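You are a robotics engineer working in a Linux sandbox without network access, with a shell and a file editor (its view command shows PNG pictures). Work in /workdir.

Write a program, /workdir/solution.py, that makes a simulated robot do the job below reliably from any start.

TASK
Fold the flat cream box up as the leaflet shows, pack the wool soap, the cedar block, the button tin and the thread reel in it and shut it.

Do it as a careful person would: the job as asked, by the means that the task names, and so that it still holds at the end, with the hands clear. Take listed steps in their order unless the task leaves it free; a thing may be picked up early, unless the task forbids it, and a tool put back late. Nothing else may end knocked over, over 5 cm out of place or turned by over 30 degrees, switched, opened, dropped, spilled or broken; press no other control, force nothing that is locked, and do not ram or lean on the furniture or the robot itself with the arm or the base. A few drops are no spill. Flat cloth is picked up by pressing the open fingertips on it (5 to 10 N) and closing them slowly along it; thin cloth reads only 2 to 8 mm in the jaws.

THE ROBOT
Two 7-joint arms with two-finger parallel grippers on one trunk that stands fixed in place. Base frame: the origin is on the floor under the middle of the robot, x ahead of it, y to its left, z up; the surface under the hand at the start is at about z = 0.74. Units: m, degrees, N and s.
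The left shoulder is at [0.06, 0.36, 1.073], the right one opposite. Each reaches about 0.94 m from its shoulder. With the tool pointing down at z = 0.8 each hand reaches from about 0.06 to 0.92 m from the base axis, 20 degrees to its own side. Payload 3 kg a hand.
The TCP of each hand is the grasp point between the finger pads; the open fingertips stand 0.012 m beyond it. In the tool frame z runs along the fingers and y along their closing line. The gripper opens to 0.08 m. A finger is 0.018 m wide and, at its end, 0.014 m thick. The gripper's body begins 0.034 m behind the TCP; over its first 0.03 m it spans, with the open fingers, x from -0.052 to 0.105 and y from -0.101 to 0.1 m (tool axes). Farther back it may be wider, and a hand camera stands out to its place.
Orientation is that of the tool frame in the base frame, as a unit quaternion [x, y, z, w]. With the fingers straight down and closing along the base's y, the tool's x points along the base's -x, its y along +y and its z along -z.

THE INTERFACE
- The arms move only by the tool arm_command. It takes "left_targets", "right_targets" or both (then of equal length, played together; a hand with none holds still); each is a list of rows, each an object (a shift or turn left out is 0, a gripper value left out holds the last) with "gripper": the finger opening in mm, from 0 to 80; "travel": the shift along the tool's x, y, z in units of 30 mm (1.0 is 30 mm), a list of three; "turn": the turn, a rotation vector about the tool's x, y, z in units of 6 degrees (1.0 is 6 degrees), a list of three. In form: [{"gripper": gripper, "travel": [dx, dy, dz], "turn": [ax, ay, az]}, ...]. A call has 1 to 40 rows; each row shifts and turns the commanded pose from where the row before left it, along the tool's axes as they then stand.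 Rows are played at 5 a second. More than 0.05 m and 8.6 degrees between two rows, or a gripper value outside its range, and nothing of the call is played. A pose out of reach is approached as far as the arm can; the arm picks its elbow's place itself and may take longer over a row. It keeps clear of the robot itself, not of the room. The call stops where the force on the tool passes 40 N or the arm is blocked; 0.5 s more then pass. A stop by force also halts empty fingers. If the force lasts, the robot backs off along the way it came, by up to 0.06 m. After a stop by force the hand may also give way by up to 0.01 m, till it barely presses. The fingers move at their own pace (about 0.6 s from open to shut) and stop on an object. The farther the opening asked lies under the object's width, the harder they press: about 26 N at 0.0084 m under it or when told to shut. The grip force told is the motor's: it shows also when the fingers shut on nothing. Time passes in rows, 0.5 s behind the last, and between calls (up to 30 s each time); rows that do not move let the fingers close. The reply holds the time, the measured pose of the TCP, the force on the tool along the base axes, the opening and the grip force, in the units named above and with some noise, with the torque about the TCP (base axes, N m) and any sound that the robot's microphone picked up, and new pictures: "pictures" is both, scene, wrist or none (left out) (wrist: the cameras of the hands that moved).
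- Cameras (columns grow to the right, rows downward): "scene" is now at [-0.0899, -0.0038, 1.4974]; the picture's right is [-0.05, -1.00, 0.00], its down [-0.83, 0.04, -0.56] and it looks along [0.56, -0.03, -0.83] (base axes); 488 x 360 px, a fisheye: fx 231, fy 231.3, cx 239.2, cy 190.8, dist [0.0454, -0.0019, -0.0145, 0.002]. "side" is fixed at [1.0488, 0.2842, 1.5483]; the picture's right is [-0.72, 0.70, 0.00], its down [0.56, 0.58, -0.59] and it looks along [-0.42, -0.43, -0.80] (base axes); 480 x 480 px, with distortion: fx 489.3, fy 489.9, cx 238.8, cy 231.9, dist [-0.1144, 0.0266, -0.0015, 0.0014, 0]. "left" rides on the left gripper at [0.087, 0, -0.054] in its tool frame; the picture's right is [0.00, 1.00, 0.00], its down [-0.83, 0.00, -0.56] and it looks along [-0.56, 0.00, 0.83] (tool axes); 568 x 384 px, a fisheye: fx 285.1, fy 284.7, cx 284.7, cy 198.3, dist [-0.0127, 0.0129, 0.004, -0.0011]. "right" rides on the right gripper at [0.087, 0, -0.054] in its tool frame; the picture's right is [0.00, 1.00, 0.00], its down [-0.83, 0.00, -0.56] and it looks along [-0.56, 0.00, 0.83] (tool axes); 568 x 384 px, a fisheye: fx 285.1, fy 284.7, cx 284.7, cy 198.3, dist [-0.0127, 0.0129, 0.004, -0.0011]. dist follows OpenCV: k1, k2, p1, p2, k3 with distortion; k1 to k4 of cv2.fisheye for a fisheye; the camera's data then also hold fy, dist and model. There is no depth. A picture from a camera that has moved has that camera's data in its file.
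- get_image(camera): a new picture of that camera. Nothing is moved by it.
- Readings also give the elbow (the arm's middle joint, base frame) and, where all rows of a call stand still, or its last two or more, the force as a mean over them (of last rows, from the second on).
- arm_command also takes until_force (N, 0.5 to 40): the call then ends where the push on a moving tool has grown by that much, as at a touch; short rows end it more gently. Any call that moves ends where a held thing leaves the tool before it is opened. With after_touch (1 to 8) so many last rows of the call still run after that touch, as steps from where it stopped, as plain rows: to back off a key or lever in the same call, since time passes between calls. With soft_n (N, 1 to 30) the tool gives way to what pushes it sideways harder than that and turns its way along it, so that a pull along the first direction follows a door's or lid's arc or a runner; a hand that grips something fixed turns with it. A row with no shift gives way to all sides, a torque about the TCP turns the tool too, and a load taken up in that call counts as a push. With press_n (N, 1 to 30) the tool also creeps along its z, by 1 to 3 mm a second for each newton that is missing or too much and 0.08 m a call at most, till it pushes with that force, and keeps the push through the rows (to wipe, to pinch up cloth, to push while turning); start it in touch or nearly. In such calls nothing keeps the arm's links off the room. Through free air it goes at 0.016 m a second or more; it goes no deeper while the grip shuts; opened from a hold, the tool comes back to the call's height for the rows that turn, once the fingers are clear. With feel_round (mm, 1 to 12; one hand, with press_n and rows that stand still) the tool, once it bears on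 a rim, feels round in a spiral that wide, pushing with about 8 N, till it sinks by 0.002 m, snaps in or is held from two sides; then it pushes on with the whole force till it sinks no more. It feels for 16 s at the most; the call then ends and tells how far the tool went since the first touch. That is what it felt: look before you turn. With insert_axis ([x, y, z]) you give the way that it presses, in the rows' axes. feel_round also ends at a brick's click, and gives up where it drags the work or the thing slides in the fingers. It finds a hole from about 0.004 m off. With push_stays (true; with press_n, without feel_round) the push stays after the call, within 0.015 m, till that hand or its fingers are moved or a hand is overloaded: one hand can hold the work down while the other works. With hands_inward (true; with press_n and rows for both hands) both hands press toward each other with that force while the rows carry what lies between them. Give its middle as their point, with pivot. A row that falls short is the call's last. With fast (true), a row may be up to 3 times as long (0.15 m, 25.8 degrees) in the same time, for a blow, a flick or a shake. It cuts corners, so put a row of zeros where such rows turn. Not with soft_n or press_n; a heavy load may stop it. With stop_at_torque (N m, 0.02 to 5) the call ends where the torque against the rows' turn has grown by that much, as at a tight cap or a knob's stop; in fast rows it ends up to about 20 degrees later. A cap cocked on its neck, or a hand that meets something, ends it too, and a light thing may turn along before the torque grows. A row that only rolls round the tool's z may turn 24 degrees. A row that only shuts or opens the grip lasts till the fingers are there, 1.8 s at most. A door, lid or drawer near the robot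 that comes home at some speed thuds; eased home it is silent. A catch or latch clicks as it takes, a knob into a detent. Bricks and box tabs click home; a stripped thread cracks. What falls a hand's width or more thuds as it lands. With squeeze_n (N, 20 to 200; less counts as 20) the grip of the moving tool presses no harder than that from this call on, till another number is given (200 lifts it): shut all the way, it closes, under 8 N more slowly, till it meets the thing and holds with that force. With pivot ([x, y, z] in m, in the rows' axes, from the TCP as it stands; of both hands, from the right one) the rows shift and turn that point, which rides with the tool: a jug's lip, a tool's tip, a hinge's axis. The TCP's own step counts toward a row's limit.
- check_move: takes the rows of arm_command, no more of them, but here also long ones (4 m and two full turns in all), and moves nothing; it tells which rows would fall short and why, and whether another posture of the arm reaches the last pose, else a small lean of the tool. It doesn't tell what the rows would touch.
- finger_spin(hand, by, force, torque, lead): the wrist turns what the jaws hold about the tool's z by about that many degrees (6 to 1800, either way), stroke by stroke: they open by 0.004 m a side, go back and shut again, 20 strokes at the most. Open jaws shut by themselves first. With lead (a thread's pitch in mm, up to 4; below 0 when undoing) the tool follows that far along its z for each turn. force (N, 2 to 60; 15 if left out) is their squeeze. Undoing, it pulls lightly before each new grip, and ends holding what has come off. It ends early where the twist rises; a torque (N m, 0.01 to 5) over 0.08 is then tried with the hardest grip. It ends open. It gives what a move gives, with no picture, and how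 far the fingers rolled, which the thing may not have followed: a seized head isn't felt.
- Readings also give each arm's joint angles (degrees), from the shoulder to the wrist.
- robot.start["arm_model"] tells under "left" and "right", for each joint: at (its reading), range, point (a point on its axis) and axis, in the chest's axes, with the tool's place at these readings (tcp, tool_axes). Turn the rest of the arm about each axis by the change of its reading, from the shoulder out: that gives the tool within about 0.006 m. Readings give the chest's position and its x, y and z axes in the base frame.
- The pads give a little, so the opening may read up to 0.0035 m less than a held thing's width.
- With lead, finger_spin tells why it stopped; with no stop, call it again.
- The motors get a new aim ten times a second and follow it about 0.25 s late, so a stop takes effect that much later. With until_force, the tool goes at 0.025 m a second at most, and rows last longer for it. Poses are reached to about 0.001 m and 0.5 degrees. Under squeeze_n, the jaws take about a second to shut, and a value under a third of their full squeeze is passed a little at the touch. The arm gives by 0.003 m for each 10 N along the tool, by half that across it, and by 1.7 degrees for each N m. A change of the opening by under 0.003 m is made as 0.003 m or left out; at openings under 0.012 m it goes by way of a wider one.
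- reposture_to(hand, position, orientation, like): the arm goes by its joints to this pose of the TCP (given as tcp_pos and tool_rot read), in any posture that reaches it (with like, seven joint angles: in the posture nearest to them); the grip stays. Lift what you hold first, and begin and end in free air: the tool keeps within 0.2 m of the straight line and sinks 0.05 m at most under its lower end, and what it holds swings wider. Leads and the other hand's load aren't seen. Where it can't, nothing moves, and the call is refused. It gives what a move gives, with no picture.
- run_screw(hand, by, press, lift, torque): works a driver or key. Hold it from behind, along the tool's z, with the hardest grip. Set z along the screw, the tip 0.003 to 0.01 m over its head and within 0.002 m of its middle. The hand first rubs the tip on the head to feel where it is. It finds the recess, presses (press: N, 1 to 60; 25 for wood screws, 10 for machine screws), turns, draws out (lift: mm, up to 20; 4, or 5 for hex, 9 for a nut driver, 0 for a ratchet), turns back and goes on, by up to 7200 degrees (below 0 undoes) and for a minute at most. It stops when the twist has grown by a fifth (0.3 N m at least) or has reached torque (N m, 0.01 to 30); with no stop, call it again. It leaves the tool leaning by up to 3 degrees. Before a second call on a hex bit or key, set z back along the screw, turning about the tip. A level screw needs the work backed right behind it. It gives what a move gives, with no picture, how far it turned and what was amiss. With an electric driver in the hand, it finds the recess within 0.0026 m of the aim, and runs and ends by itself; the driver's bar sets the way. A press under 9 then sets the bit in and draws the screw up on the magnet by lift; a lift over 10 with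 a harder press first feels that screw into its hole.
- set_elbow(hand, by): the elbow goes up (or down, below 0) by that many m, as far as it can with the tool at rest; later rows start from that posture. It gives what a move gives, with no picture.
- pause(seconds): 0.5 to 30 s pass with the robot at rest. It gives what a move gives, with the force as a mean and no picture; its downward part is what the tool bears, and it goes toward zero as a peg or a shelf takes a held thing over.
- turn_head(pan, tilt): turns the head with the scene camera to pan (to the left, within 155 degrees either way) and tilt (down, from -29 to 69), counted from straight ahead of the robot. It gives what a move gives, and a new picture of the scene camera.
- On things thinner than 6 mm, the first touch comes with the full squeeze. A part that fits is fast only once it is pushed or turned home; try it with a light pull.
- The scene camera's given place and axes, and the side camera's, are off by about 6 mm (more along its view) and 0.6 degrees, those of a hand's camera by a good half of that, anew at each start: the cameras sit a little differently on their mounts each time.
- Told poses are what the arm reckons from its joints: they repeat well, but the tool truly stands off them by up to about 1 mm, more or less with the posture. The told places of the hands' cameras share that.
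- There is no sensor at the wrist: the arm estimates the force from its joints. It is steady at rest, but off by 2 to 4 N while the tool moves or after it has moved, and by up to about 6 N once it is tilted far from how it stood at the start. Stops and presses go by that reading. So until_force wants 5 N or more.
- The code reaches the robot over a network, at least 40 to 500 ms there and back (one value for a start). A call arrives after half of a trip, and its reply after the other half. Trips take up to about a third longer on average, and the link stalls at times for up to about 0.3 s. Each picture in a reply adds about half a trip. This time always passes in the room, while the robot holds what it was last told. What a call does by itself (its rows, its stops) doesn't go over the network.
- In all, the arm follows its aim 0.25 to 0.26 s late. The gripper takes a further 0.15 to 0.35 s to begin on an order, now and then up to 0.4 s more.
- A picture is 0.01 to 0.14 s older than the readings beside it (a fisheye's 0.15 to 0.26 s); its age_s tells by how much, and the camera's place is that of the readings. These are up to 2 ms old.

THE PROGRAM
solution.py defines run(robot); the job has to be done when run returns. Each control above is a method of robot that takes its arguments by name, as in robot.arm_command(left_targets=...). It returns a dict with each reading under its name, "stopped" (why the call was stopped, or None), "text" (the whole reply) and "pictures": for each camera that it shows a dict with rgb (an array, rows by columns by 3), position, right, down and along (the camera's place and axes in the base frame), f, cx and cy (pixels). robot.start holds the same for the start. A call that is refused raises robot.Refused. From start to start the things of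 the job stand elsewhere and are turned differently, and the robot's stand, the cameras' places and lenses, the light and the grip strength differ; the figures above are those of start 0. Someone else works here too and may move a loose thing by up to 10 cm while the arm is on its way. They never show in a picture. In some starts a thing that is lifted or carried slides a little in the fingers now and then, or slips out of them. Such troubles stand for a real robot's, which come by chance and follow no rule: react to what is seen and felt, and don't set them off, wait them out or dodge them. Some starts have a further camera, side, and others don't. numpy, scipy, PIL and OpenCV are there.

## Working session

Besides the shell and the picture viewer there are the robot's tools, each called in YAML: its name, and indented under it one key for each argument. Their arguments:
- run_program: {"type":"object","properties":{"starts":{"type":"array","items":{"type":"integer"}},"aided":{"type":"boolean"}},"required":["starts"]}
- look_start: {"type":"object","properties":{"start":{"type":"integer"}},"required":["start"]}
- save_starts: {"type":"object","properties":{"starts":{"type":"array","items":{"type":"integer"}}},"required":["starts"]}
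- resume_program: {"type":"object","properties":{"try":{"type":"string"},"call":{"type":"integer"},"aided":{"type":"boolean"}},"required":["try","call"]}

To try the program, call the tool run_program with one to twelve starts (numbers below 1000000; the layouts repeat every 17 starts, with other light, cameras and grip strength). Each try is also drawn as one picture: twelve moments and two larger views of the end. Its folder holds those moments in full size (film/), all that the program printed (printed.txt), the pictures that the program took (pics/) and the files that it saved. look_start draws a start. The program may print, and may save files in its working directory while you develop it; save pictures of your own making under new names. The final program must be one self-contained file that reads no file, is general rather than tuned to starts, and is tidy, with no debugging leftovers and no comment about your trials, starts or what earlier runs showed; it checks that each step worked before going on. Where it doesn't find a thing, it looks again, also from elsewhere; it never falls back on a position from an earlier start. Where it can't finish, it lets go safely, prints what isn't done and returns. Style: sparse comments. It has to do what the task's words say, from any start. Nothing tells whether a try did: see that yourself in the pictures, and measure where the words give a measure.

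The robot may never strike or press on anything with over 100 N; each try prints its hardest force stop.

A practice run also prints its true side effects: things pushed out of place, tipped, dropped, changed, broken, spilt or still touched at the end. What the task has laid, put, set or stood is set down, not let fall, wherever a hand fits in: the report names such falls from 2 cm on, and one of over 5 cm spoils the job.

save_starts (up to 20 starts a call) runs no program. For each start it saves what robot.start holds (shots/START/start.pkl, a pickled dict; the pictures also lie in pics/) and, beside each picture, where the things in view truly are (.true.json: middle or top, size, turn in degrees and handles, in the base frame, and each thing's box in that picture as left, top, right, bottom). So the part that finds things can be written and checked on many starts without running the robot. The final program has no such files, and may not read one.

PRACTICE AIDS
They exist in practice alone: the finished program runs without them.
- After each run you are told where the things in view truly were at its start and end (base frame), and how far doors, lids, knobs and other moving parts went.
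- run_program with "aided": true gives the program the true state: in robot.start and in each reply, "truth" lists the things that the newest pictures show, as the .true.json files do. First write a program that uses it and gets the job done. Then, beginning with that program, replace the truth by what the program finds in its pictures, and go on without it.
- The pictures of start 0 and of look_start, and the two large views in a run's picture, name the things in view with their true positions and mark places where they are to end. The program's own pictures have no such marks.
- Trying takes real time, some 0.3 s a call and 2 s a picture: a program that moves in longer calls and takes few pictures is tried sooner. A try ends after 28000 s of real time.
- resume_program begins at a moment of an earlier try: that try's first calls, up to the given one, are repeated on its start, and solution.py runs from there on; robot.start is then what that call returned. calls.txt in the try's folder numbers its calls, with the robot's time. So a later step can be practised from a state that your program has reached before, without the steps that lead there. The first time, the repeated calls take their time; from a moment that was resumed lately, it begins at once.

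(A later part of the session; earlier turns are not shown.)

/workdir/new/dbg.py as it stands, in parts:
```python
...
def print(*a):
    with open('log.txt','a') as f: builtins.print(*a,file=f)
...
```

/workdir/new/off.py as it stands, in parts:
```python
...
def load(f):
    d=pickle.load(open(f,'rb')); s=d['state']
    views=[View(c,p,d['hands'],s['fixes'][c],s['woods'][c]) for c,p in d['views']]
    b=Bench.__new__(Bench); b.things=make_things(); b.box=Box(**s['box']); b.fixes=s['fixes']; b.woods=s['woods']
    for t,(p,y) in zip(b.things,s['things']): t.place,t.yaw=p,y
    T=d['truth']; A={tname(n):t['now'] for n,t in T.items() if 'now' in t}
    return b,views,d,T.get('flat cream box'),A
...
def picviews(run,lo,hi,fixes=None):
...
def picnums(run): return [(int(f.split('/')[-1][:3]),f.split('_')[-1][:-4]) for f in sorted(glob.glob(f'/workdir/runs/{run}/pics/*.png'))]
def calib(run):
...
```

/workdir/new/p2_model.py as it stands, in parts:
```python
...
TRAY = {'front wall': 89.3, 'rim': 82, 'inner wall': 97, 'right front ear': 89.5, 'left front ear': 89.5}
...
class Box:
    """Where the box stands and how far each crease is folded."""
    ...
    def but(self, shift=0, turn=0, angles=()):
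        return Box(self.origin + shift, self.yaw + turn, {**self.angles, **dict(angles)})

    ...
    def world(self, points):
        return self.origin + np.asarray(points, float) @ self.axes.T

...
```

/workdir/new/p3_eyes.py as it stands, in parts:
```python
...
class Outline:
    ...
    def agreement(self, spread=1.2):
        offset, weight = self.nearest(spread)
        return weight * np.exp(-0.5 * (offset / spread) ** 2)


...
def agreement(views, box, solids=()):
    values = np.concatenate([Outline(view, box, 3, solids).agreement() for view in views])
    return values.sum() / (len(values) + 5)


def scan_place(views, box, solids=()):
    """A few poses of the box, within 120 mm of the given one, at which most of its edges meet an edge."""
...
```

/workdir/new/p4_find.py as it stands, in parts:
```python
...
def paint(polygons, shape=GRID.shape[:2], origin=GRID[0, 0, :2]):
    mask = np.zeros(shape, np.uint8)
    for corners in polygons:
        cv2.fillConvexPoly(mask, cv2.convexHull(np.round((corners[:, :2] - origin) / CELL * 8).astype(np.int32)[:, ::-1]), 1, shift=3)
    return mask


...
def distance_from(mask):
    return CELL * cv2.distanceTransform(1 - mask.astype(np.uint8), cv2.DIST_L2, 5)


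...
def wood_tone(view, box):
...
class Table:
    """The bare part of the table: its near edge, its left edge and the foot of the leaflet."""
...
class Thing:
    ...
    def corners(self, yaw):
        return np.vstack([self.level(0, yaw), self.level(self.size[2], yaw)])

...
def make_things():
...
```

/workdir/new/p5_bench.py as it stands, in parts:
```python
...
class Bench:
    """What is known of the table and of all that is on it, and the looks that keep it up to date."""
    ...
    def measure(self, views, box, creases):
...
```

```bash
cd /workdir/new; cat p5_bench.py; sed -n 1,120p p6_move.py
```

```text
# ---------------------------------------------------------------- looking

CAMERAS = ('scene',) + HANDS
PLACE_DOUBT = {'x': 20, 'y': 20, 'yaw': 6}
MOUNT_DOUBT = {(camera, k): doubt * (1.7 if camera == 'scene' else 1)
               for camera in CAMERAS for k, doubt in enumerate((4, 4, 6, 0.4, 0.4, 0.4))}
CAMERA_AXIS = vec(-0.5631, 0, 0.8264)
SEARCH_CENTRE = vec(620, -20, 740)
WIDE_FIT = (8, 6, 5, 4, 3, 2, 1.5, 1, 1)


class Bench:
    """What is known of the table and of all that is on it, and the looks that keep it up to date."""

    may_brush_lid = False

    def __init__(self, robot):
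        self.robot, self.arms = robot, Arms(robot)
        self.fixes = {camera: np.zeros(6) for camera in CAMERAS}
        self.woods = {camera: np.zeros(3) for camera in CAMERAS}
        self.things = make_things()
        self.box, self.table, self.focus = Box(SEARCH_CENTRE, 180), None, None

    @property
    def front(self):
        """The hand on the side of the box's front wall."""
        return 'left' if self.box.axes[1, 1] < 0 else 'right'

    @property
    def back(self):
        return HANDS[self.front == 'left']

    def side(self, h):
        return -Y if h == self.front else Y

    def solids(self, but=None):
        return [thing.solid() for thing in self.things if thing.place is not None and thing is not but]

    def pictures(self, cameras):
        hands = [self.arms.pose(h) + (self.arms.opening(h),) for h in HANDS]
        return [View(camera, self.robot.get_image(camera=camera)['pictures'][camera], hands,
                     self.fixes[camera], self.woods[camera]) for camera in cameras]

    def ceiling(self):
        return max(self.box.origin[2] + 150, max(corners[:, 2].max() for corners in self.box.corners()) + 50)

    def fly(self, goals):
        """Takes the open hands up clear of the work, over, and down to their goals; round by the sides if need be."""
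        def rises():
            return {h: max(ceiling - arms.aim[h][0][2], 0) for h in HANDS}

        arms, ceiling = self.arms, self.ceiling()
        ways = {h: [up(goal, max(ceiling - goal[0][2], 0)) + (80,), goal, goal] for h, goal in goals.items()}
        try:
            if max(rises().values()) > 1:
                arms.both({h: [up(arms.aim[h], rise)] for h, rise in rises().items()}, step=25)
            arms.unwind_wrists()
            arms.glide(ways)
        except Failed:
            with contextlib.suppress(Failed):
                arms.both({h: [up(arms.aim[h], max(rises().values()))] for h in HANDS}, step=15)
            arms.unwind_wrists()
            with contextlib.suppress(Failed):
                arms.glide({h: [IDLE[h]] for h in HANDS}, step=25)
            arms.glide(ways)

    def overview(self, attempt=0):
        x, y, z = ((590, 230, 1090), (530, 290, 1060), (680, 170, 1050))[attempt % 3]
        self.fly({h: (vec(x, 0, z) + y * OUTWARD[h], upright(OUTWARD[h])) for h in HANDS})
        self.arms.spread_elbows()
        self.robot.turn_head(pan=-3, tilt=52)
        return self.pictures(CAMERAS)

    def find_box(self):
        for attempt in range(3):
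            views = self.overview(attempt)
            for guess in box_guesses(views[0], self.box, range(0, 360, 3)):
                for view in views[1:]:
                    box = fit_box([view], box_guesses(view, guess, [guess.yaw], 40)[0], PLACE_DOUBT, WIDE_FIT)
                    if agreement([view], box) > 0.55:
                        self.box = box
                        return views
        raise Failed('the box is not to be seen')

    def find_thing(self, thing, views):
        near = np.linalg.norm(GRID[..., :2] - self.box.origin[:2], axis=2) < 520
        for attempt in range(3):
            place, yaw, quality = thing.search(self.overview(attempt) if attempt else views, self.box.origin[2], near)
            if quality > thing.sure:
                thing.place, thing.yaw = place, yaw
                return
        raise Failed('the %s is not to be seen' % thing.name)

    def inspect(self, thing):
        """Finds a thing that has been moved or has fallen, however it has come to lie."""
        near, thing.tip = thing.place * (1, 1, 0) + self.box.origin * Z, None
        close = self.look(40)
        solids = self.solids(thing) + self.box.solids()
        for attempt in range(4):
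            views = close + self.overview(attempt)
            guess = thing.search(views, near[2], self.table.top, solids) if attempt else thing.fit(views, near, 110, solids)
            place, yaw, tip, quality = thing.fit_tipped(views, guess[0], solids)
            if quality > thing.sure:
                thing.place, thing.yaw = (place, yaw) if tip else thing.fit(views, place, 6, solids)[:2]
                thing.tip = tip
                return
        raise Lost('the %s is not to be seen' % thing.name)

    def notice_moves(self, views, things):
        """Those of the things that the views show somewhere else than before, found anew."""
        moved = []
        for thing in things:
            place, _, quality = thing.fit(views, thing.place, 110, self.solids(thing) + self.box.solids())
            if not thing.tip and quality > thing.sure and np.linalg.norm(place - thing.place) > 24:
                self.inspect(thing)
                moved.append(thing)
        return moved

    def survey(self):
        for _ in range(3):
            for camera in CAMERAS:
                self.fixes[camera][:], self.woods[camera][:] = 0, 0
            views = self.find_box()
            for view in views:
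                view.fix[:3] = view.told @ (self.box.origin - box_guesses(view, self.box, [self.box.yaw], 40)[0].origin)
            self.box = fit_box(views, self.box, {**PLACE_DOUBT, **MOUNT_DOUBT}, WIDE_FIT)
            for view in views:
                view.wood[:] = wood_tone(view, self.box)
            covered = distance_from(paint(self.box.corners())) < 10
            for thing in self.things:
                self.find_thing(thing, views)
                covered |= np.linalg.norm(GRID[..., :2] - thing.place[:2], axis=2) < thing.radius + 22
            self.table = Table(views[0], self.box, covered)
            if self.calibrate(views):
                return
        raise Failed('the views of the blank do not agree')

    def calibrate(self, views):
        """Finds how the cameras sit on their mounts from views of the blank; tells whether these agree."""
        middle = self.box.world(55 * Y)
        for turn, tilt, distance in ((90, -22, 250), (-90, 0, 260), (-90, -22, 230), (0, 14, 240), (0, -8, 280)):
            goals = {}
            for h, out in OUTWARD.items():
                camera = rot(Z, turn * out[1]) @ out
                R = lean(camera, tilt) @ upright(camera)
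                p = middle + (125 if turn else 70) * out - R @ (distance * CAMERA_AXIS + CAMERA_PLACE)
                goals[h] = p + out * max(0, 135 - 3 * min(tilt, 0) * (turn == 0) - (p - middle) @ out), R
            if leeway(goals) > 0 and min(self.clearance(h, [goals[h]], 80) for h in HANDS) > 15:
                self.fly(goals)
                views = views + self.pictures(HANDS)
        self.box = fit_box(views, self.box, {'z': 1.5, **PLACE_DOUBT, **MOUNT_DOUBT}, WIDE_FIT, self.solids())
        return min(agreement([view], self.box, self.solids()) for view in views) > 0.45

    def look(self, focus=0, creases=()):
        """Looks at the box from both ends, and measures where it is and how far the creases are folded."""
        def guesses():
            for shift in (0, -7, 7):
                yield self.box.but(shift * self.box.axes[:, 1])
            yield from scan_place(views, self.box, self.solids())

        for least in (0.55, 0.42):
            middle = focus * Y + max(185, self.ceiling() - self.box.origin[2] + 10) * Z
            self.fly({h: self.box.pose(middle + 100 * self.side(h), upright(self.side(h)), 0 * Z) for h in HANDS})
            self.arms.spread_elbows()
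            views, best, box = self.pictures(HANDS), 0, None
            for guess in guesses():
                fit = self.measure(views, guess, dict(creases))
                best, box = max((best, box), (agreement(views, fit, self.solids()), fit), key=lambda pair: pair[0])
                if best > 0.66:
                    break
            if best > least:
                self.box, self.focus = box, focus
                return views
            self.box = next(scan_place(self.overview(), self.box, self.solids()))
        raise Failed('the box does not look as it should')

    def measure(self, views, box, creases):
        solids = self.solids()
        for name, (low, high) in creases.items():
            box = scan_crease(views, box, name, np.arange(low, high + 1, 3.0), solids)
        box = fit_box(views, box, PLACE_DOUBT, (8, 6, 4, 3, 2), solids)
        for name, (low, high) in creases.items():
            box = scan_crease(views, box, name, np.arange(low, high + 1, 3.0), solids)
        return fit_box(views, box, {**PLACE_DOUBT, **dict.fromkeys(creases, 5)}, (2.5, 2, 1.5, 1, 1), solids)

    def gap(self, points, but=None):
        """The least gap from the points to the leaflet, the things and the raised parts of the box."""
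        raised = [solid for solid, corners in zip(self.box.solids(), self.box.corners())
                  if corners[:, 2].max() > self.box.origin[2] + 8]
        return min(self.table.leaflet_gap(points).min(), gap_to(raised + self.solids(but), points))

    def clearance(self, h, poses, opening, but=None):
        hand = hand_points(opening, 3.5 if len(poses) == 1 else 12)
        arm = np.vstack([forearm_balls(h, pose) for pose in poses])
        return min(self.gap(np.vstack([hand @ pose[1].T + pose[0] for pose in poses]), but),
                   (self.table.leaflet_gap(arm).min() if self.may_brush_lid else self.gap(arm, but)) - BALL)


def ease_off(bench, let_go=False):
    """Takes the weight off the fingers before the hands go anywhere."""
    arms = bench.arms
    with contextlib.suppress(Failed, bench.robot.Refused):
        if let_go:
            arms.both({h: [arms.aim[h] + (arms.opening(h) + 16,)] for h in HANDS})
        arms.both({h: [(arms.pose(h)[0] + 4 * Z, arms.aim[h][1])] for h in HANDS})


def attempt(bench, what, action, *arguments):
    try:
        action(*arguments)
        ease_off(bench)
    except Failed as trouble:
        print('%s: %s' % (what, trouble))
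        ease_off(bench, let_go=True)


# ---------------------------------------------------------------- carrying things

WORK_ZONES = ((163, -135, 230), (90, -235, 385))


class Grasp:
    """A way to hold a thing: the hand, its camera's bearing from the thing's length, and its lean.

    A tipped thing is set down with another lean, which lays it flat or nearly so.
    """

    def __init__(self, thing, h, turn, tilt, slack):
        self.thing, self.hand, self.turn, self.tilt = thing, h, turn, tilt
        self.width = thing.size[int(abs(wrap(turn, 180)) < 45)]
        skew = 0 if thing.round else abs(wrap(turn, 90))
        self.opening = min(80, self.width + slack + 0.6 * skew)
        self.rise, flat = 0, tilt
        if thing.tip:
            angle = thing.tip.angle * cs(turn - thing.tip.turn)[0]
            depths = thing.size[[2, thing.tip.turn // 90]] / 2 / (np.abs(cs(angle)) + 1e-6)
            self.rise, flat = thing.tip.middle + depths.min() - thing.size[2], wrap(tilt - angle + 14, 180) - 14
        self.last_tilt = np.clip(flat, -47, 19)
        self.cost = abs(tilt) + 1.2 * skew + 0.3 * self.width - 5 * slack + 1.5 * abs(flat - self.last_tilt)

    def pose(self, place, yaw, last=False):
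        camera, (tilt, rise) = rot(Z, yaw + self.turn) @ X, (self.last_tilt, 0) if last else (self.tilt, self.rise)
        R = lean(camera, tilt) @ upright(camera)
        return place + (5 + rise + np.abs(cs(tilt)) @ (8, 8.5)) * Z - 4 * R[:, 2], R

    def strain(self, pose):
        """How awkward a pose is for the arm."""
        room, turn = leeway({self.hand: pose}), bearing(self.hand, pose[1])
        reach = pose[0] - SHOULDER[self.hand]
        inward = np.degrees(np.arctan2(-reach @ OUTWARD[self.hand], reach[0]))
        if room < 6 or not -112 - min(inward, 30) < turn < 140:
            return np.inf
        return 0.4 * max(0, 45 - room) - 0.01 * room + 0.03 * abs(turn)


def hover(pose, distance=80):
    return pose[0] - distance * pose[1][:, 2], pose[1]


def level_with(pose, other):
    return up(pose, other[0][2] - pose[0][2])


def find_way(bench, grasp, goal, yaw):
    """The hand's poses on the lowest clear way to above the goal, or None."""
    thing, box = grasp.thing, bench.box
    x, y, _ = box.local(thing.place)
    aside = np.sign(x) * max(abs(x), 175)
    for lift in (10, 28, 49):
        for vias in ([], [(x, 20)], [(aside, y), (aside, 20)]):
            poses = [grasp.pose(box.world((*via, lift)), thing.yaw) for via in [(x, y)] + vias]
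            poses += [level_with(grasp.pose(goal, yaw, last), poses[0]) for last in (False, True)]
            rows = bench.arms.path(grasp.hand, poses, 8, poses[0])
            body = (thing.body() + box.world((x, y, lift)) - poses[0][0]) @ poses[0][1]
            if (max(map(grasp.strain, poses)) < np.inf and bench.gap(np.vstack([body @ R.T + p for p, R in rows]), thing) > 4.5
                    and bench.clearance(grasp.hand, rows[::2], grasp.width, thing) > 6):
                return poses[1:]


def rated_grasps(bench, thing, packing):
    """The grasps that the thing can be taken with where it lies, each with its cost."""
    turns = range(0, 180, 30) if thing.round else [0] if packing else (0, 15, 30, 72, 90, 108, 150, 165)
    turns = [thing.tip.turn] if thing.tip else turns
    tilts = (0, -10, -19, 10) + (() if packing else (-29, -38, -47, 19))
    for h, turn, tilt in itertools.product(HANDS, np.r_[turns, np.add(turns, 180)], tilts):
        for slack in (22, 10):
            grasp = Grasp(thing, h, turn, tilt, slack)
            start = grasp.pose(thing.place, thing.yaw)
            cost = grasp.cost + grasp.strain(start) + 12 * sum(start[1][:, 0] @ camera > 0.8 for camera in thing.snags)
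            room = bench.clearance(h, [start], grasp.opening, thing) if cost < np.inf else 0
            if room > slack / 11 and bench.clearance(h, [hover(start, 45), hover(start), up(hover(start), 60)], 80, thing) > 2:
                yield cost + 2 * max(0, 15 - room), grasp
                break


def plan_carry(bench, thing, goals, cameras=None, suits=None):
    """The easiest way to the first goal that has one; cameras tells, by hand, how the hand may face there."""
    grasps = list(rated_grasps(bench, thing, bool(cameras)))
    for goal in goals:
        options = []
        for cost, grasp in grasps:
            if cameras:
                yaws = [np.degrees(np.arctan2(c[1], c[0])) - grasp.turn for c in cameras[grasp.hand]]
            else:
                yaws = thing.yaw + vec(0, -30, 30, -60, 60, -90, 90)
            for yaw in yaws:
                askew = 0.03 * abs(wrap(yaw - thing.yaw)) + 0.25 * abs(wrap(yaw, 180)) * (not thing.round)
                options.append((cost + askew + grasp.strain(grasp.pose(goal, yaw, True)), grasp, yaw))
        clear = ((grasp, yaw) for cost, grasp, yaw in sorted(options, key=lambda option: option[0]) if cost < np.inf
                 and bench.clearance(grasp.hand, [grasp.pose(goal, yaw, True)], 0 if cameras else grasp.opening, thing) > 2
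                 and (not suits or suits(*goal, yaw)))
        for grasp, yaw in itertools.islice(clear, 6):
            way = find_way(bench, grasp, goal, yaw)
            if way:
                return goal, yaw, grasp, way


def sight(bench, thing, views, reach):
    """Finds a thing anew; tells whether it was about where it was expected."""
    def unmoved():
        thing.yaw = yaw + wrap(thing.yaw - yaw, 180) * (not thing.round)
        return np.linalg.norm(thing.place - place) < 14 and abs(thing.yaw - yaw) < 18

    place, yaw = thing.place, thing.yaw
    thing.place, thing.yaw, quality = thing.fit(views, place, reach, bench.solids(thing) + bench.box.solids())
    if quality > thing.sure and unmoved():
        return True
    thing.place, thing.yaw = place, yaw
    bench.inspect(thing)
    return not thing.tip and unmoved()


def carry(bench, thing, goal, yaw, grasp, way):
    """Takes a thing to goal; after any mishap it only finds out where and how the thing then lies."""
    arms, h, above = bench.arms, grasp.hand, hover(grasp.pose(thing.place, thing.yaw))
    thing.snags.append(above[1][:, 0])
```

```bash
cd /workdir; wc -l runs/147_start135/calls.txt; tail -150 runs/147_start135/calls.txt | cut -c1-110; ls runs/147_start135/pics | tail -20
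```

```text
667 runs/147_start135/calls.txt
518 866.0 s arm_command
519 866.2 s get_image
520 867.7 s arm_command
521 870.1 s arm_command
522 871.9 s arm_command
523 873.5 s arm_command
524 877.7 s arm_command
525 880.4 s arm_command
526 881.6 s arm_command
527 883.4 s arm_command
528 884.9 s arm_command
529 885.0 s get_image
530 885.9 s arm_command
531 887.4 s arm_command
532 889.6 s arm_command
533 891.1 s arm_command
534 893.4 s arm_command
535 893.5 s get_image
536 893.7 s get_image
537 896.2 s arm_command
538 897.4 s arm_command
539 898.4 s arm_command
540 899.9 s set_elbow
541 900.9 s arm_command
542 901.8 s arm_command
543 904.4 s arm_command
544 905.9 s arm_command
545 907.3 s arm_command
546 908.7 s arm_command
547 910.0 s arm_command
548 911.8 s arm_command
549 915.2 s arm_command
550 918.3 s arm_command
551 919.7 s arm_command
552 922.0 s arm_command
553 924.8 s arm_command
554 926.3 s arm_command
555 927.7 s arm_command
556 929.0 s arm_command
557 930.2 s arm_command
558 931.5 s arm_command
559 934.1 s arm_command
560 935.8 s arm_command
561 946.4 s pause
562 948.6 s arm_command
563 951.3 s arm_command
564 952.1 s arm_command
565 953.8 s arm_command
566 956.0 s arm_command
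567 957.4 s arm_command
568 959.4 s arm_command
569 960.7 s arm_command
570 960.8 s get_image
571 961.0 s get_image
572 971.6 s arm_command
573 973.0 s arm_command
574 974.9 s reposture_to
575 976.0 s turn_head
576 976.2 s get_image
577 976.4 s get_image
578 976.5 s get_image
579 982.1 s arm_command
580 983.5 s arm_command
581 985.3 s reposture_to
582 985.4 s get_image
583 985.6 s get_image
584 994.6 s arm_command
585 995.7 s arm_command
586 996.7 s arm_command
587 998.2 s set_elbow
588 999.2 s arm_command
589 1000.0 s arm_command
590 1002.7 s arm_command
591 1004.1 s arm_command
592 1006.1 s arm_command
593 1007.0 s arm_command
594 1009.0 s arm_command
595 1010.1 s arm_command
596 1011.1 s arm_command
597 1012.1 s arm_command
598 1012.9 s arm_command
599 1013.8 s arm_command
600 1015.2 s reposture_to
601 1015.3 s get_image
602 1015.5 s get_image
603 1025.2 s arm_command
604 1026.5 s arm_command
605 1028.3 s arm_command
606 1029.8 s set_elbow
607 1031.5 s arm_command
608 1032.4 s arm_command
609 1035.0 s arm_command
610 1036.5 s arm_command
611 1037.9 s arm_command
612 1039.3 s arm_command
613 1040.6 s arm_command
614 1042.3 s arm_command
615 1045.0 s arm_command
616 1047.6 s arm_command
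617 1049.0 s arm_command
618 1051.3 s arm_command
619 1054.1 s arm_command
620 1055.6 s arm_command
621 1057.0 s arm_command
622 1058.3 s arm_command
623 1060.3 s arm_command
624 1061.2 s arm_command
625 1063.2 s arm_command
626 1064.9 s arm_command
627 1066.3 s arm_command
628 1067.6 s arm_command
629 1068.8 s arm_command
630 1070.3 s reposture_to
631 1070.5 s get_image
632 1070.7 s get_image
633 1079.3 s arm_command
634 1081.1 s arm_command
635 1082.9 s set_elbow
636 1084.1 s arm_command
637 1085.9 s arm_command
638 1086.7 s arm_command
639 1089.4 s arm_command
640 1090.8 s arm_command
641 1092.3 s arm_command
642 1093.7 s arm_command
643 1095.0 s arm_command
644 1096.8 s arm_command
645 1099.5 s arm_command
646 1101.9 s arm_command
647 1103.3 s arm_command
648 1105.8 s arm_command
649 1108.6 s arm_command
650 1110.1 s arm_command
651 1111.5 s arm_command
652 1112.9 s arm_command
653 1115.0 s arm_command
654 1115.8 s arm_command
655 1117.9 s arm_command
656 1119.5 s arm_command
657 1120.9 s arm_command
658 1122.2 s arm_command
659 1123.4 s arm_command
660 1125.1 s reposture_to
661 1125.3 s get_image
662 1125.5 s get_image
663 1134.2 s arm_command
664 1135.0 s arm_command
665 1136.4 s arm_command
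666 1137.8 s arm_command
667 1139.1 s arm_command
634_left.json
634_left.png
635_right.json
635_right.png
639_left.json
639_left.png
640_right.json
640_right.png
658_left.json
658_left.png
659_right.json
659_right.png
689_left.json
689_left.png
690_right.json
690_right.png
720_left.json
720_left.png
721_right.json
721_right.png
```

```bash
cd /workdir; ls runs/147_start135/pics/*.png | tail -24 | xargs -n1 basename | tr '\n' ' '; cat new/off.py; python3 - <<'E'
import glob,cv2,numpy as np
f=sorted(glob.glob('/workdir/runs/147_start135/pics/*.png'))[-17:]
f=[x for x in f if 'scene' not in x]
ims=[]
for x in f[:12]:
    i=cv2.imread(x); cv2.putText(i,x.split('/')[-1],(5,20),0,0.6,(0,255,255),2); ims.append(i)
cv2.imwrite('/tmp/m.png',np.vstack([np.hstack(ims[k:k+3]) for k in range(0,12,3)]))
E
```

```text
546_left.png 547_right.png 552_left.png 562_left.png 568_left.png 569_right.png 573_left.png 584_left.png 590_left.png 591_right.png 626_left.png 627_right.png 632_scene.png 633_scene.png 634_left.png 635_right.png 639_left.png 640_right.png 658_left.png 659_right.png 689_left.png 690_right.png 720_left.png 721_right.png import glob,pickle,sys
src=''.join(open(f).read() for f in sorted(glob.glob('/workdir/new/p[0-9]_*.py')))
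exec(src)
np.set_printoptions(precision=1,suppress=True,linewidth=200)
def tname(n): return n[15:].replace('lid wing','wing').replace('lid flap','flap').replace('wall top','rim')
def load(f):
    d=pickle.load(open(f,'rb')); s=d['state']
    views=[View(c,p,d['hands'],s['fixes'][c],s['woods'][c]) for c,p in d['views']]
    b=Bench.__new__(Bench); b.things=make_things(); b.box=Box(**s['box']); b.fixes=s['fixes']; b.woods=s['woods']
    for t,(p,y) in zip(b.things,s['things']): t.place,t.yaw=p,y
    T=d['truth']; A={tname(n):t['now'] for n,t in T.items() if 'now' in t}
    return b,views,d,T.get('flat cream box'),A
def draw(views,box,name,scale=2):
    from PIL import Image
    out=[]
    for v in views:
        im=cv2.resize(v.picture['rgb'],None,fx=scale,fy=scale,interpolation=cv2.INTER_CUBIC)
        o=Outline(v,box,3); ag=o.agreement()
        for p,a in zip(v.project(o.points),ag): cv2.circle(im,tuple(int(round((c+0.5)*scale-0.5)) for c in p),1,(0,255,0) if a>0.5 else (255,0,0),-1)
        out.append(im[:, 110*scale:460*scale])
    Image.fromarray(np.hstack(out)).save(name)
def picviews(run,lo,hi,fixes=None):
    import json
    from PIL import Image
    fixes=fixes or {c:np.zeros(6) for c in CAMERAS}; woods={c:np.zeros(3) for c in CAMERAS}; P=[]
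    for f in sorted(glob.glob(f'/workdir/runs/{run}/pics/*.png')):
        n,c=f.split('/')[-1][:-4].split('_')
        if lo<=int(n)<=hi and c!='side':
            p=json.load(open(f[:-3]+'json')); p['rgb']=np.array(Image.open(f).convert('RGB')); P.append((int(n),c,p))
    def hand(p):
        R=vec(p['right'],p['down'],p['along']).T@vec((0,1,0),(-0.8264,0,-0.5631),CAMERA_AXIS); return 1000*vec(*p['position'])-R@CAMERA_PLACE,R,80
    return [View(c,p,[hand(min((q for q in P if q[1]==h),key=lambda q:abs(q[0]-n))[2]) for h in HANDS],fixes[c],woods[c]) for n,c,p in P],fixes
def loadstate(f):
    s=pickle.load(open(f,'rb')); s=s.get('state',s)
    b=Bench.__new__(Bench); b.things=make_things(); b.box=Box(**s['box']); b.fixes=s['fixes']; b.woods=s['woods']
    b.table=Table.__new__(Table); vars(b.table).update(s['table']); b.arms=Arms.__new__(Arms)
    for t,(p,y) in zip(b.things,s['things']): t.place,t.yaw=p,y
    for t,k in zip(b.things,s.get('tips',[])): t.tip=k and Tip(*k)
    return b
def picnums(run): return [(int(f.split('/')[-1][:3]),f.split('_')[-1][:-4]) for f in sorted(glob.glob(f'/workdir/runs/{run}/pics/*.png'))]
def calib(run):
    N=[x for x in picnums(run) if x[0]>0][1:]
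    k=3
    while k<13 and N[k][1]=='left' and N[k+1]==(N[k][0]+1,'right'): k+=2
    views,fixes=picviews(run,N[0][0],N[k-1][0]); box=None
    for guess in box_guesses(views[0],Box((620,-20,740),180),range(0,360,3)):
        for view in views[1:3]:
            b=fit_box([view],box_guesses(view,guess,[guess.yaw],40)[0],PLACE_DOUBT,WIDE_FIT)
            if box is None and agreement([view],b)>0.55: box=b
    for view in views[:3]: view.fix[:3]=view.told@(box.origin-box_guesses(view,box,[box.yaw],40)[0].origin)
    box=fit_box(views[:3],box,{**PLACE_DOUBT,**MOUNT_DOUBT},WIDE_FIT)
    return fit_box(views,box,{'z':1.5,**PLACE_DOUBT,**MOUNT_DOUBT},WIDE_FIT),fixes
```

View /tmp/m.png

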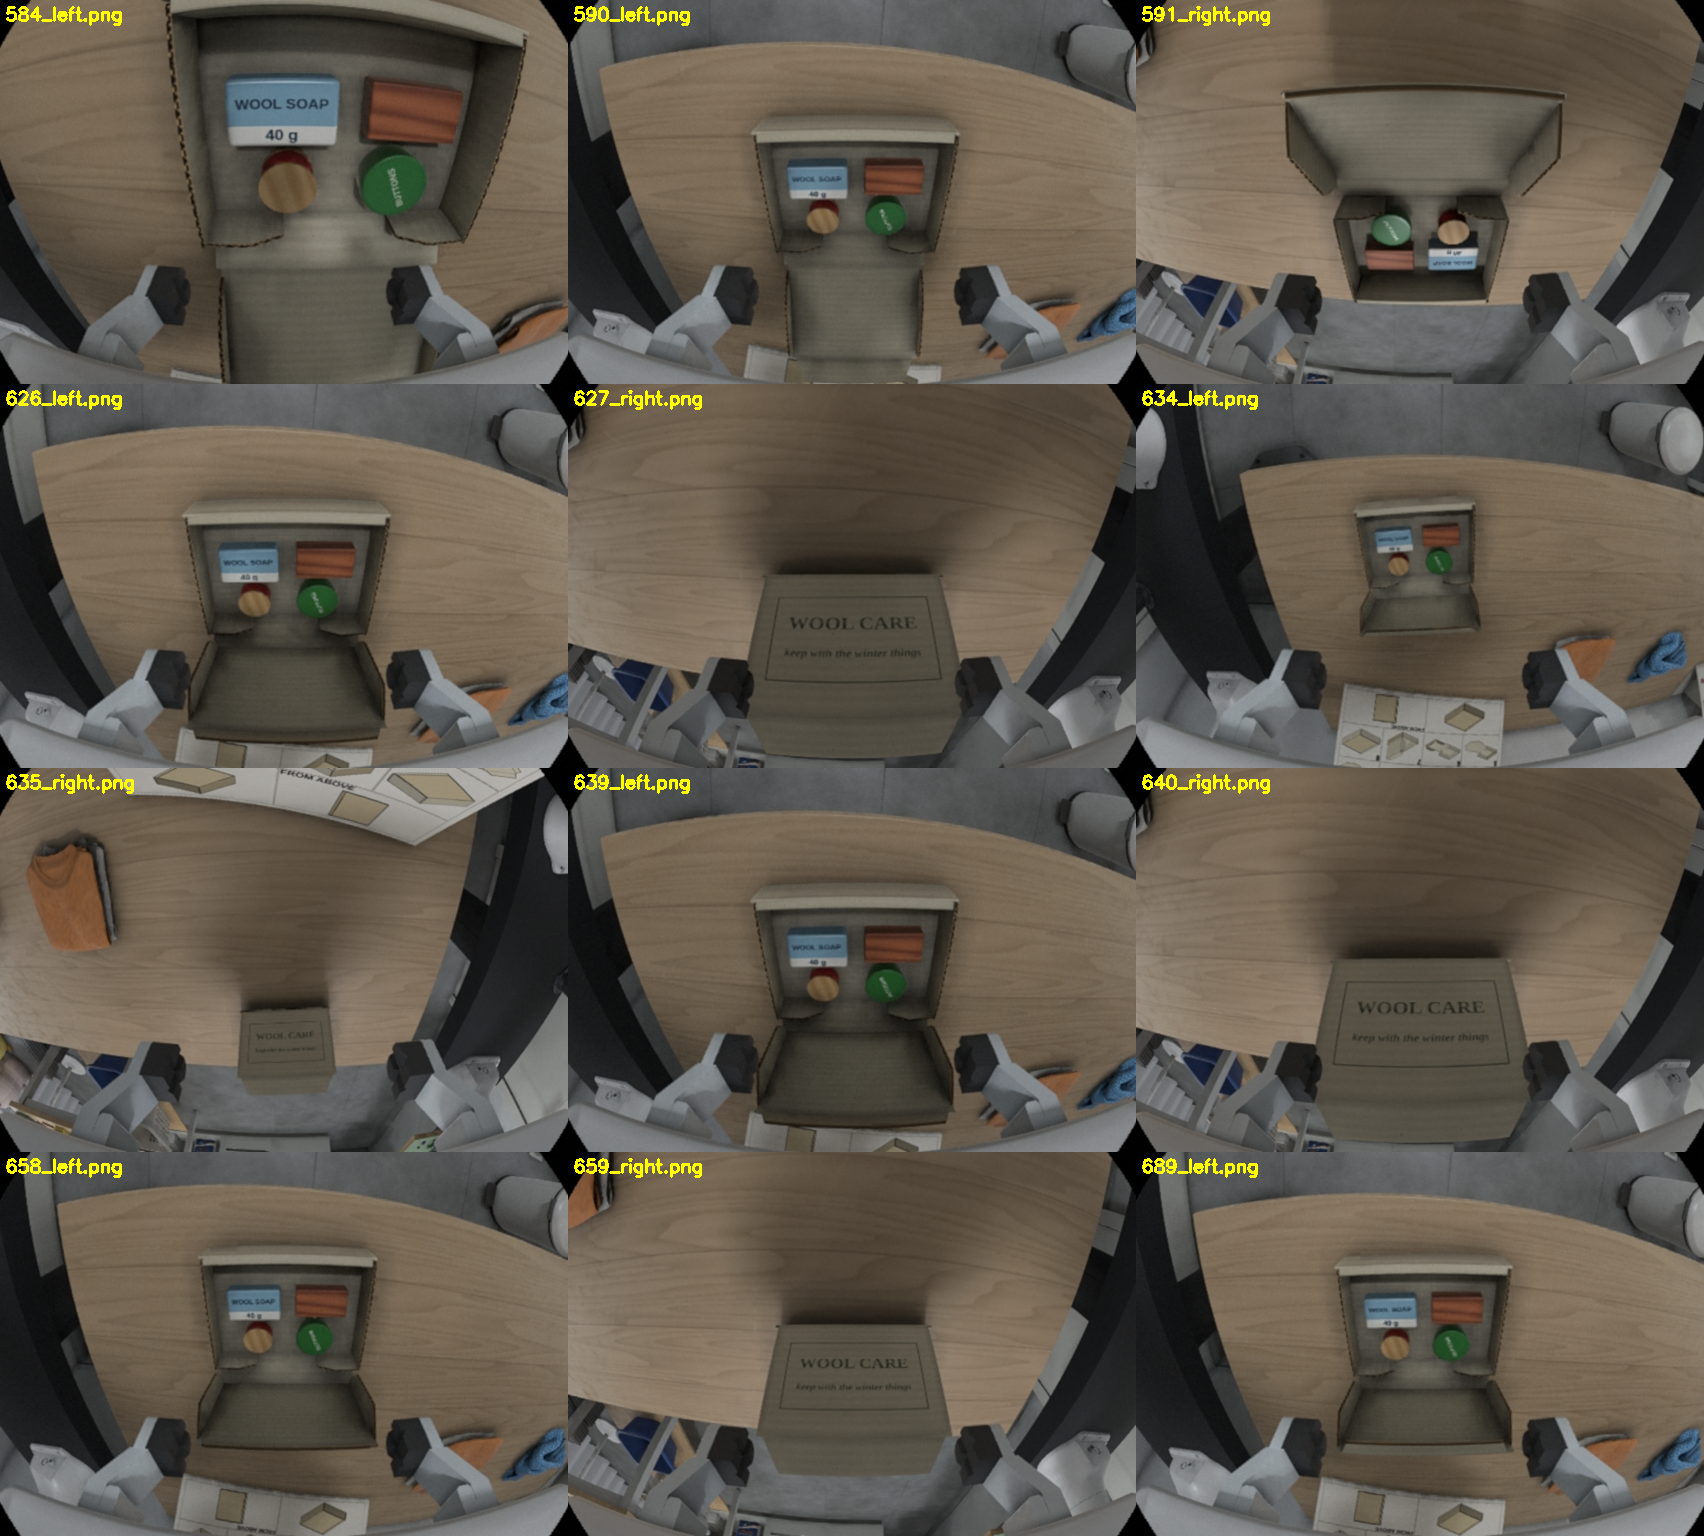

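```bash
cd /workdir/new; cat p3_eyes.py | sed -n 1,191p; sed -n '/^class Table/,$p' p4_find.py | head -80; ls ../shots | head -30
```

```text
# ---------------------------------------------------------------- pictures

def hidden(eye, points, solids):
    """Which points lie behind one of the convex solids, each given by its faces' normals and limits."""
    covered = np.zeros(len(points), bool)
    for normals, limits in solids:
        rate, room = (eye - points) @ normals.T, limits - points @ normals.T
        t = room / np.where(np.abs(rate) < 1e-9, 1e-9, rate)
        enter, leave = np.where(rate < 0, t, 0).max(1), np.where(rate < 0, 1, t).min(1)
        covered |= np.maximum(enter, 0) < np.minimum(leave, 1)
    return covered


def gap_to(solids, points):
    return min((points @ normals.T - limits).max(1).min() for normals, limits in solids)


class View:
    """A picture; fix is its camera's mounting error (shift and turn), wood the table's tone as that camera sees it."""

    def __init__(self, camera, picture, hands, fix, wood):
        self.camera, self.picture, self.fix, self.wood = camera, picture, fix, wood
        self.told = vec(picture['right'], picture['down'], picture['along'])
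        smooth = cv2.GaussianBlur(picture['rgb'].astype(np.float32), (0, 0), 0.7)
        red, green, blue = np.log(smooth + 6).transpose(2, 0, 1)
        self.tones = np.dstack([(red + 2 * green + blue) / 4, red - green, blue - green]).astype(np.float32)
        self.lit = cv2.erode((cv2.blur(smooth.max(2), (3, 3)) > 5).astype(np.float32), np.ones((7, 7)), borderValue=0)
        self.hands = []
        for p, R, opening in hands:
            blocks = hand_blocks(opening)
            for block in blocks[:-2] if np.linalg.norm(p + R @ CAMERA_PLACE - self.eye) < 20 else blocks:
                normals = np.vstack([R.T, -R.T])
                self.hands.append((normals, np.r_[block[:, 1], -block[:, 0]] + normals @ p + 3))

    @property
    def eye(self):
        return 1000 * vec(*self.picture['position']) + self.fix[:3] @ self.told

    def project(self, points):
        c, k = self.picture, self.picture['dist']
        axes = cv2.Rodrigues(np.radians(self.fix[3:]))[0].T @ self.told
        x, y, z = np.moveaxis((points - self.eye) @ axes.T, -1, 0)
        r = np.hypot(x, y) + 1e-9
        t = np.arctan2(r, z)
        scale = t * (1 + np.polyval(np.r_[k[3::-1], 0], np.minimum(t, 1.5) ** 2)) / r
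        return np.stack([c['cx'] + c['f'] * x * scale, c['cy'] + c['fy'] * y * scale], -1)

    def read(self, pixels, image=None):
        image = self.tones if image is None else image
        flat = pixels.reshape(-1, 2).astype(np.float32)
        grid = np.vstack([flat, np.zeros((1024 - len(flat) % 1024, 2), np.float32)]).reshape(-1, 1024, 2)
        values = cv2.remap(image, grid, None, cv2.INTER_LINEAR)
        return values.reshape((-1,) + image.shape[2:])[:len(flat)].reshape(pixels.shape[:-1] + image.shape[2:])

    def sees(self, points, solids=()):
        return (self.read(self.project(points), self.lit) > 0.9) & ~hidden(self.eye, points, self.hands + list(solids))

    def sees_map(self, points, solids=()):
        coarse = points[::3, ::3]
        seen = self.sees(coarse.reshape(-1, 3), solids).reshape(coarse.shape[:2]).astype(np.uint8)
        return cv2.erode(seen, np.ones((2, 2))).repeat(3, 0).repeat(3, 1)[:len(points), :points.shape[1]] > 0

    def slopes(self, pixels, normals, reach):
        """Changes of tone per pixel along each normal, every half pixel out to reach."""
        along = np.arange(-reach - 0.5, reach + 0.6, 0.5)[:, None, None] * normals[:, None, None]
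        across = vec(-2, -1, 0, 1, 2)[:, None] * (normals[:, ::-1] * (1, -1))[:, None, None]
        tones = self.read(pixels[:, None, None] + along + across).mean(2)
        return tones[:, 2:] - tones[:, :-2]


class Outline:
    """The box's edges that a view should show, and how strongly it shows an edge near each."""

    def __init__(self, view, box, reach, solids=(), only=None):
        points, out, face = box.edges()
        toward = view.eye - points
        distance = np.linalg.norm(toward, axis=1)
        face_on, cut_on = (face * toward).sum(1) / distance, (out * toward).sum(1) / distance
        cut_width = CARD * cut_on * view.picture['f'] / distance
        crease = EDGES[:, 10] > 0
        folded = vec(0, *[box.angles[name] for name in NAMES[1:]])[EDGE_PANEL] > 40
        on_face = face_on > 0.08
        raised = points[:, 2] > box.origin[2] + 5
        keep = np.where(crease, folded & (on_face | (cut_on > 0.08)), on_face | (cut_width > 1.5) & raised)
        keep &= True if only is None else only[EDGE_PANEL]
        keep[keep] = view.sees(points[keep], box.solids() + list(solids))
        self.points, self.panel = points[keep], EDGE_PANEL[keep]
        out, face, on_face, cut_width, crease = (part[keep] for part in (out, face, on_face, cut_width, crease))

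        self.along, pixels = np.cross(out, face), view.project(self.points)
        J = np.stack([view.project(self.points + axis) - pixels for axis in (X, Y, Z)], 2)
        normals = np.einsum('nij,nj->ni', J, self.along)[:, ::-1] * (1, -1)
        away = np.einsum('nij,nj->ni', J, np.where(on_face[:, None], out, face))
        normals *= (np.sign((normals * away).sum(1)) / (np.linalg.norm(normals, axis=1) + 1e-9))[:, None]
        self.gradient = np.einsum('ni,nij->nj', normals, J)

        light, red, blue = np.moveaxis(view.slopes(pixels, normals, reach), -1, 0)
        darker = np.where(crease, 0, np.where(on_face, 1 * (cut_width > 0.7), -1))[:, None]
        light = np.where(darker == 0, 0.7 * light, np.maximum(-darker * light, 0))
        warmer = np.maximum(red - 0.5 * blue, 0) * (darker >= 0)
        self.strength = np.hypot(light, 2.2 * warmer)
        self.offsets = np.arange(-reach, reach + 0.1, 0.5)

    def nearest(self, spread):
        """Offset in pixels and weight of the likeliest edge at each point."""
        s, rows = self.strength, np.arange(len(self.strength))
        peaks = (s[:, 1:-1] >= s[:, :-2]) & (s[:, 1:-1] > s[:, 2:])
        rating = peaks * np.tanh(s[:, 1:-1] / 0.12) * np.exp(-0.5 * (self.offsets[1:-1] / spread) ** 2)
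        k = rating.argmax(1) + 1
        before, top, after = s[rows, k - 1], s[rows, k], s[rows, k + 1]
        offset = self.offsets[k] + 0.25 * (after - before) / np.maximum(2 * top - before - after, 1e-6)
        return offset, top ** 4 / (top ** 4 + 0.045 ** 4) * (rating.max(1) > 0)

    def agreement(self, spread=1.2):
        offset, weight = self.nearest(spread)
        return weight * np.exp(-0.5 * (offset / spread) ** 2)


def fit_box(views, box, doubt, spreads=(5, 4, 3, 2, 1.5, 1, 1), solids=()):
    """Fits the box to the views' edges; doubt names what may change, and by about how much."""
    keys, fixes = list(doubt), {view.camera: view.fix for view in views}
    sigma, moved = vec(*doubt.values()), vec(*[fixes[key[0]][key[1]] if key[0] in fixes else 0 for key in keys])
    for spread in spreads:
        A, b = np.diag(sigma ** -2), -moved / sigma ** 2
        frames = dict(zip(NAMES, box.frames()))
        for view in views:
            outline = Outline(view, box, int(2 * spread) + 1, solids)
            P, columns = outline.points, []
            for key in keys:
                if key in NAMES:
                    (R, t), panel = frames[key], PANELS[NAMES.index(key)]
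                    motion = np.radians(np.cross(R @ panel.axis, P - t - R @ panel.hinge)) * CARRIED[key][outline.panel, None]
                elif key == 'yaw':
                    motion = np.radians(np.cross(Z, P - box.origin))
                elif key in ('x', 'y', 'z'):
                    motion = np.eye(3)['xyz'.index(key)]
                else:
                    axis = -view.told[key[1] % 3] * (key[0] == view.camera)
                    motion = axis if key[1] < 3 else np.radians(np.cross(axis, P - view.eye))
                columns.append((outline.gradient * motion).sum(1))
            J = np.array(columns).T
            offset, weight = outline.nearest(spread)
            weight = 0.5 * weight / (1 + (offset / (0.8 * spread)) ** 2) ** 2 / spread
            A, b = A + J.T @ (weight[:, None] * J), b + J.T @ (weight * offset)
        step = np.linalg.solve(A, b)
        moved += step
        change = dict(zip(keys, step))
        box = box.but(vec(*[change.get(k, 0) for k in 'xyz']), change.get('yaw', 0),
                      {name: box.angles[name] + change[name] for name in keys if name in NAMES})
        for camera, fix in fixes.items():
            fix += [change.get((camera, k), 0) for k in range(6)]
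    return box


def agreement(views, box, solids=()):
    values = np.concatenate([Outline(view, box, 3, solids).agreement() for view in views])
    return values.sum() / (len(values) + 5)


def scan_place(views, box, solids=()):
    """A few poses of the box, within 120 mm of the given one, at which most of its edges meet an edge."""
    steps, turns = np.arange(-120, 121, 5), np.arange(-30, 31, 3)
    shifts = np.stack(np.meshgrid(steps, steps, 0, indexing='ij'), -1).reshape(-1, 1, 3)
    score = np.zeros((len(turns), len(shifts)))
    for view in views:
        slopes = np.array(np.gradient(cv2.GaussianBlur(view.tones, (0, 0), 1), axis=(1, 0))) * (1, 2.2, 1.1)
        slopes /= np.sqrt((slopes ** 2).sum((0, 3), keepdims=True) + 0.03 ** 2)
        across = np.dstack([(slopes[0] ** 2 - slopes[1] ** 2).sum(2), 2 * slopes.prod(0).sum(2)])
        across = cv2.GaussianBlur(np.float32(across * view.lit[..., None]), (0, 0), 2.5)
        outline = Outline(view, box, 1, solids)
        for k, turn in enumerate(turns):
            places = box.but(turn=turn).world(box.local(outline.points[::2])) + shifts
            pixels = view.project(places)
            dx, dy = np.moveaxis(view.project(places + outline.along[::2] @ rot(Z, turn).T) - pixels, -1, 0)
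            found = view.read(pixels, across)
            score[k] -= ((found[..., 0] * (dx ** 2 - dy ** 2) + found[..., 1] * 2 * dx * dy) / (dx ** 2 + dy ** 2 + 0.01)).sum(1)
    for _ in range(3):
        k, i = np.unravel_index(score.argmax(), score.shape)
        score[:, np.linalg.norm(shifts - shifts[i], axis=2)[:, 0] < 9] = 0
        yield box.but(shifts[i, 0], turns[k])


def scan_crease(views, box, name, angles, solids=()):
    """The box with one crease at the angle where the most of what it carries meets an edge."""
    def support(guess):
        outlines = [Outline(view, guess, 4, solids, CARRIED[name]) for view in views]
        return sum((outline.agreement(1.8) - 0.4).sum() for outline in outlines)

    return max((box.but(angles={name: angle}) for angle in angles), key=support)


class Table:
    """The bare part of the table: its near edge, its left edge and the foot of the leaflet."""

    def __init__(self, view, box, covered):
        self.height = box.origin[2]
        tones = from_above(view, self.height)[0]
        off, sheen = cv2.blur(tones, (2, 2)) - wood_tone(view, box), 0
        for _ in range(4):
            wood = (warmth(off) - sheen > -0.085) & (warmth(off) - sheen < 0.15) & (off[..., 0] > -1)
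            bare = cv2.morphologyEx((wood | covered).astype(np.uint8), cv2.MORPH_OPEN, np.ones((3, 3)))
            labels = cv2.connectedComponents(bare, connectivity=4)[1]
            bare = labels == labels[tuple(cell_of(box.origin))]
            sheen = (GRID + Z) @ np.linalg.lstsq(GRID[bare & ~covered] + Z, warmth(off)[bare & ~covered], rcond=None)[0]
        bare = cv2.morphologyEx(bare.astype(np.uint8), cv2.MORPH_CLOSE, np.ones((3, 3))) > 0
        xs, ys = GRID[:, 0, 0], GRID[0, :, 1]
        beside = (ys > box.origin[1] - 200) & (ys < box.origin[1] + 50)
        self.near = np.median(xs[bare[:, beside].argmax(0)])
        rows = (xs > self.near + 30) & (xs < 950)
        self.left = np.percentile(ys[::-1][bare[rows, ::-1].argmax(1)], 30)
        rows = (xs > self.near + 140) & (xs < self.near + 470)
        stops = ~bare[rows] & (ys < self.left - 350)
        x, y = xs[rows], ys[::-1][stops[:, ::-1].argmax(1)]
        i, j = np.triu_indices(len(x), 15)
        self.slope = np.median((y[j] - y[i]) / (x[j] - x[i]))
        self.offset = np.median(y - self.slope * x)
        on_top = (GRID[..., 0] > self.near + 12) & (GRID[..., 1] < self.left - 12)
        self.free = distance_from(on_top & ~bare)
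        self.top = on_top & (GRID[..., 1] > self.foot(GRID[..., 0]))

    def foot(self, x):
        return self.offset + self.slope * x

    def leaflet_gap(self, points):
        """Distance in front of the leaflet, which leans away from its foot."""
        rise = np.clip(points[:, 2] - self.height, 0, None)
        return np.maximum(0.8 * (points[:, 1] - self.foot(points[:, 0]) + 0.7 * rise), rise - 270)


Tip = collections.namedtuple('Tip', 'turn angle middle')


def tipped_axes(yaw, turn, angle):
    """The axes of a thing that leans by angle toward the bearing turn from its length."""
    return Rotation.from_euler('ZYZ', np.transpose([yaw + turn, angle, -turn]), degrees=True).as_matrix()


class Thing:
    """One of the things to pack; its colour is rated against the wood, and a share of its top lacks it."""

    def __init__(self, name, size, is_round, plain, slot, colour):
        self.name, self.size, self.round, self.plain, self.colour = name, vec(*size), is_round, plain, colour
        self.slot, self.place, self.yaw, self.tip = vec(*slot, CARD), None, 0.0, None
        self.sure = 0.16 if plain == 1 else 0.42
        self.snags, self.stations = [], []

    @property
    def radius(self):
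        return self.size[0] / 2 if self.round else np.linalg.norm(self.size[:2]) / 2

    def rate(self, tones):
        return self.colour(tones[..., 1], tones[..., 2])

    def level(self, height, yaw, share=1):
        ring = cs(np.arange(0, 360, 18)).T if self.round else vec((1, -1), (-1, -1), (-1, 2 * share - 1), (1, 2 * share - 1))
        return np.c_[ring * self.size[:2] / 2, np.full(len(ring), height)] @ rot(Z, yaw).T

    def corners(self, yaw):
        return np.vstack([self.level(0, yaw), self.level(self.size[2], yaw)])

    def body(self):
        """Its corners as it lies, from the spot under its middle."""
        if not self.tip:
            return self.corners(self.yaw)
        return (self.corners(0) - self.size * Z / 2) @ tipped_axes(self.yaw, *self.tip[:2]).T + self.tip.middle * Z

    def skin(self):
        """Points 4 mm apart on the coloured part of its surface, about its middle, and their normals."""
        half = self.size / 2
        xs, ys, zs = (np.linspace(2 - h, h - 2, round(h / 2)) for h in half)
        if self.round:
0
1
10
11
12
13
14
15
16
2
3
4
5
6
7
8
9
```

```bash
cd /workdir/new; cat > mkstate.py <<'E'
from off import *
def mkstate(run,call,lo,hi,guess,packed=True,angles={}):
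    box0,fixes=calib(run)
    N=[x for x in picnums(run) if x[0]>0][1:]
    views,_=picviews(run,N[0][0],N[2][0],fixes)
    woods={v.camera:wood_tone(v,box0) for v in views}
    table=Table(views[0],box0,distance_from(paint(box0.corners()))<10)
    A={'right side':88,'left side':88,'right back ear':95,'left back ear':95,**TRAY,'right wing':95,'left wing':95,'flap':48,'back wall':36,**angles}
    box=Box((*guess[:2],box0.origin[2]),guess[2]).but(angles=A)
    views,_=picviews(run,lo,hi,fixes)
    b=Bench.__new__(Bench); b.things=make_things()
    best=None
    for g in scan_place(views,box):
        f=b.measure(views,g,{'back wall':(21,54)})
        a=agreement(views,f)
        if not best or a>best[0]: best=a,f
    f=b.measure(views,best[1],{'back wall':(21,54),'right side':(72,100),'left side':(72,100),'right back ear':(70,120),'left back ear':(70,120),'right wing':(75,110),'left wing':(75,110),'flap':(36,60)})
    print(best[0],agreement(views,f),f.origin,f.yaw,{k:round(v) for k,v in f.angles.items()})
    model=pickle.load(open('/workdir/shots/0/start.pkl','rb'))['arm_model']
    d=dict(model=model,focus=None,fixes=fixes,woods=woods,box=vars(f),table={k:(np.minimum(v,255).astype(np.uint8) if k=='free' else v) for k,v in vars(table).items()},things=[(f.world(t.slot),f.yaw) for t in b.things],tips=[None]*4)
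    d['focus']=40
    pickle.dump(d,open(f'/workdir/runs/{run}/state_{call}.pkl','wb'))
    return d
if __name__=='__main__':
    a=sys.argv; mkstate(a[1],int(a[2]),int(a[3]),int(a[4]),[float(x) for x in a[5:8]])
E
python3 mkstate.py 147_start135 536 590 591 585 110 180
```

```text
0.6176989673585821 0.7625258167412483 [581.8 121.  741.3] 183.76954395881742 {'front wall': 89, 'rim': 82, 'inner wall': 97, 'back wall': 37, 'lid': 0, 'flap': 47, 'right tab': 0, 'right side': 92, 'right back ear': 89, 'right front ear': 90, 'right wing': 96, 'left tab': 0, 'left side': 88, 'left back ear': 89, 'left front ear': 90, 'left wing': 98}
```

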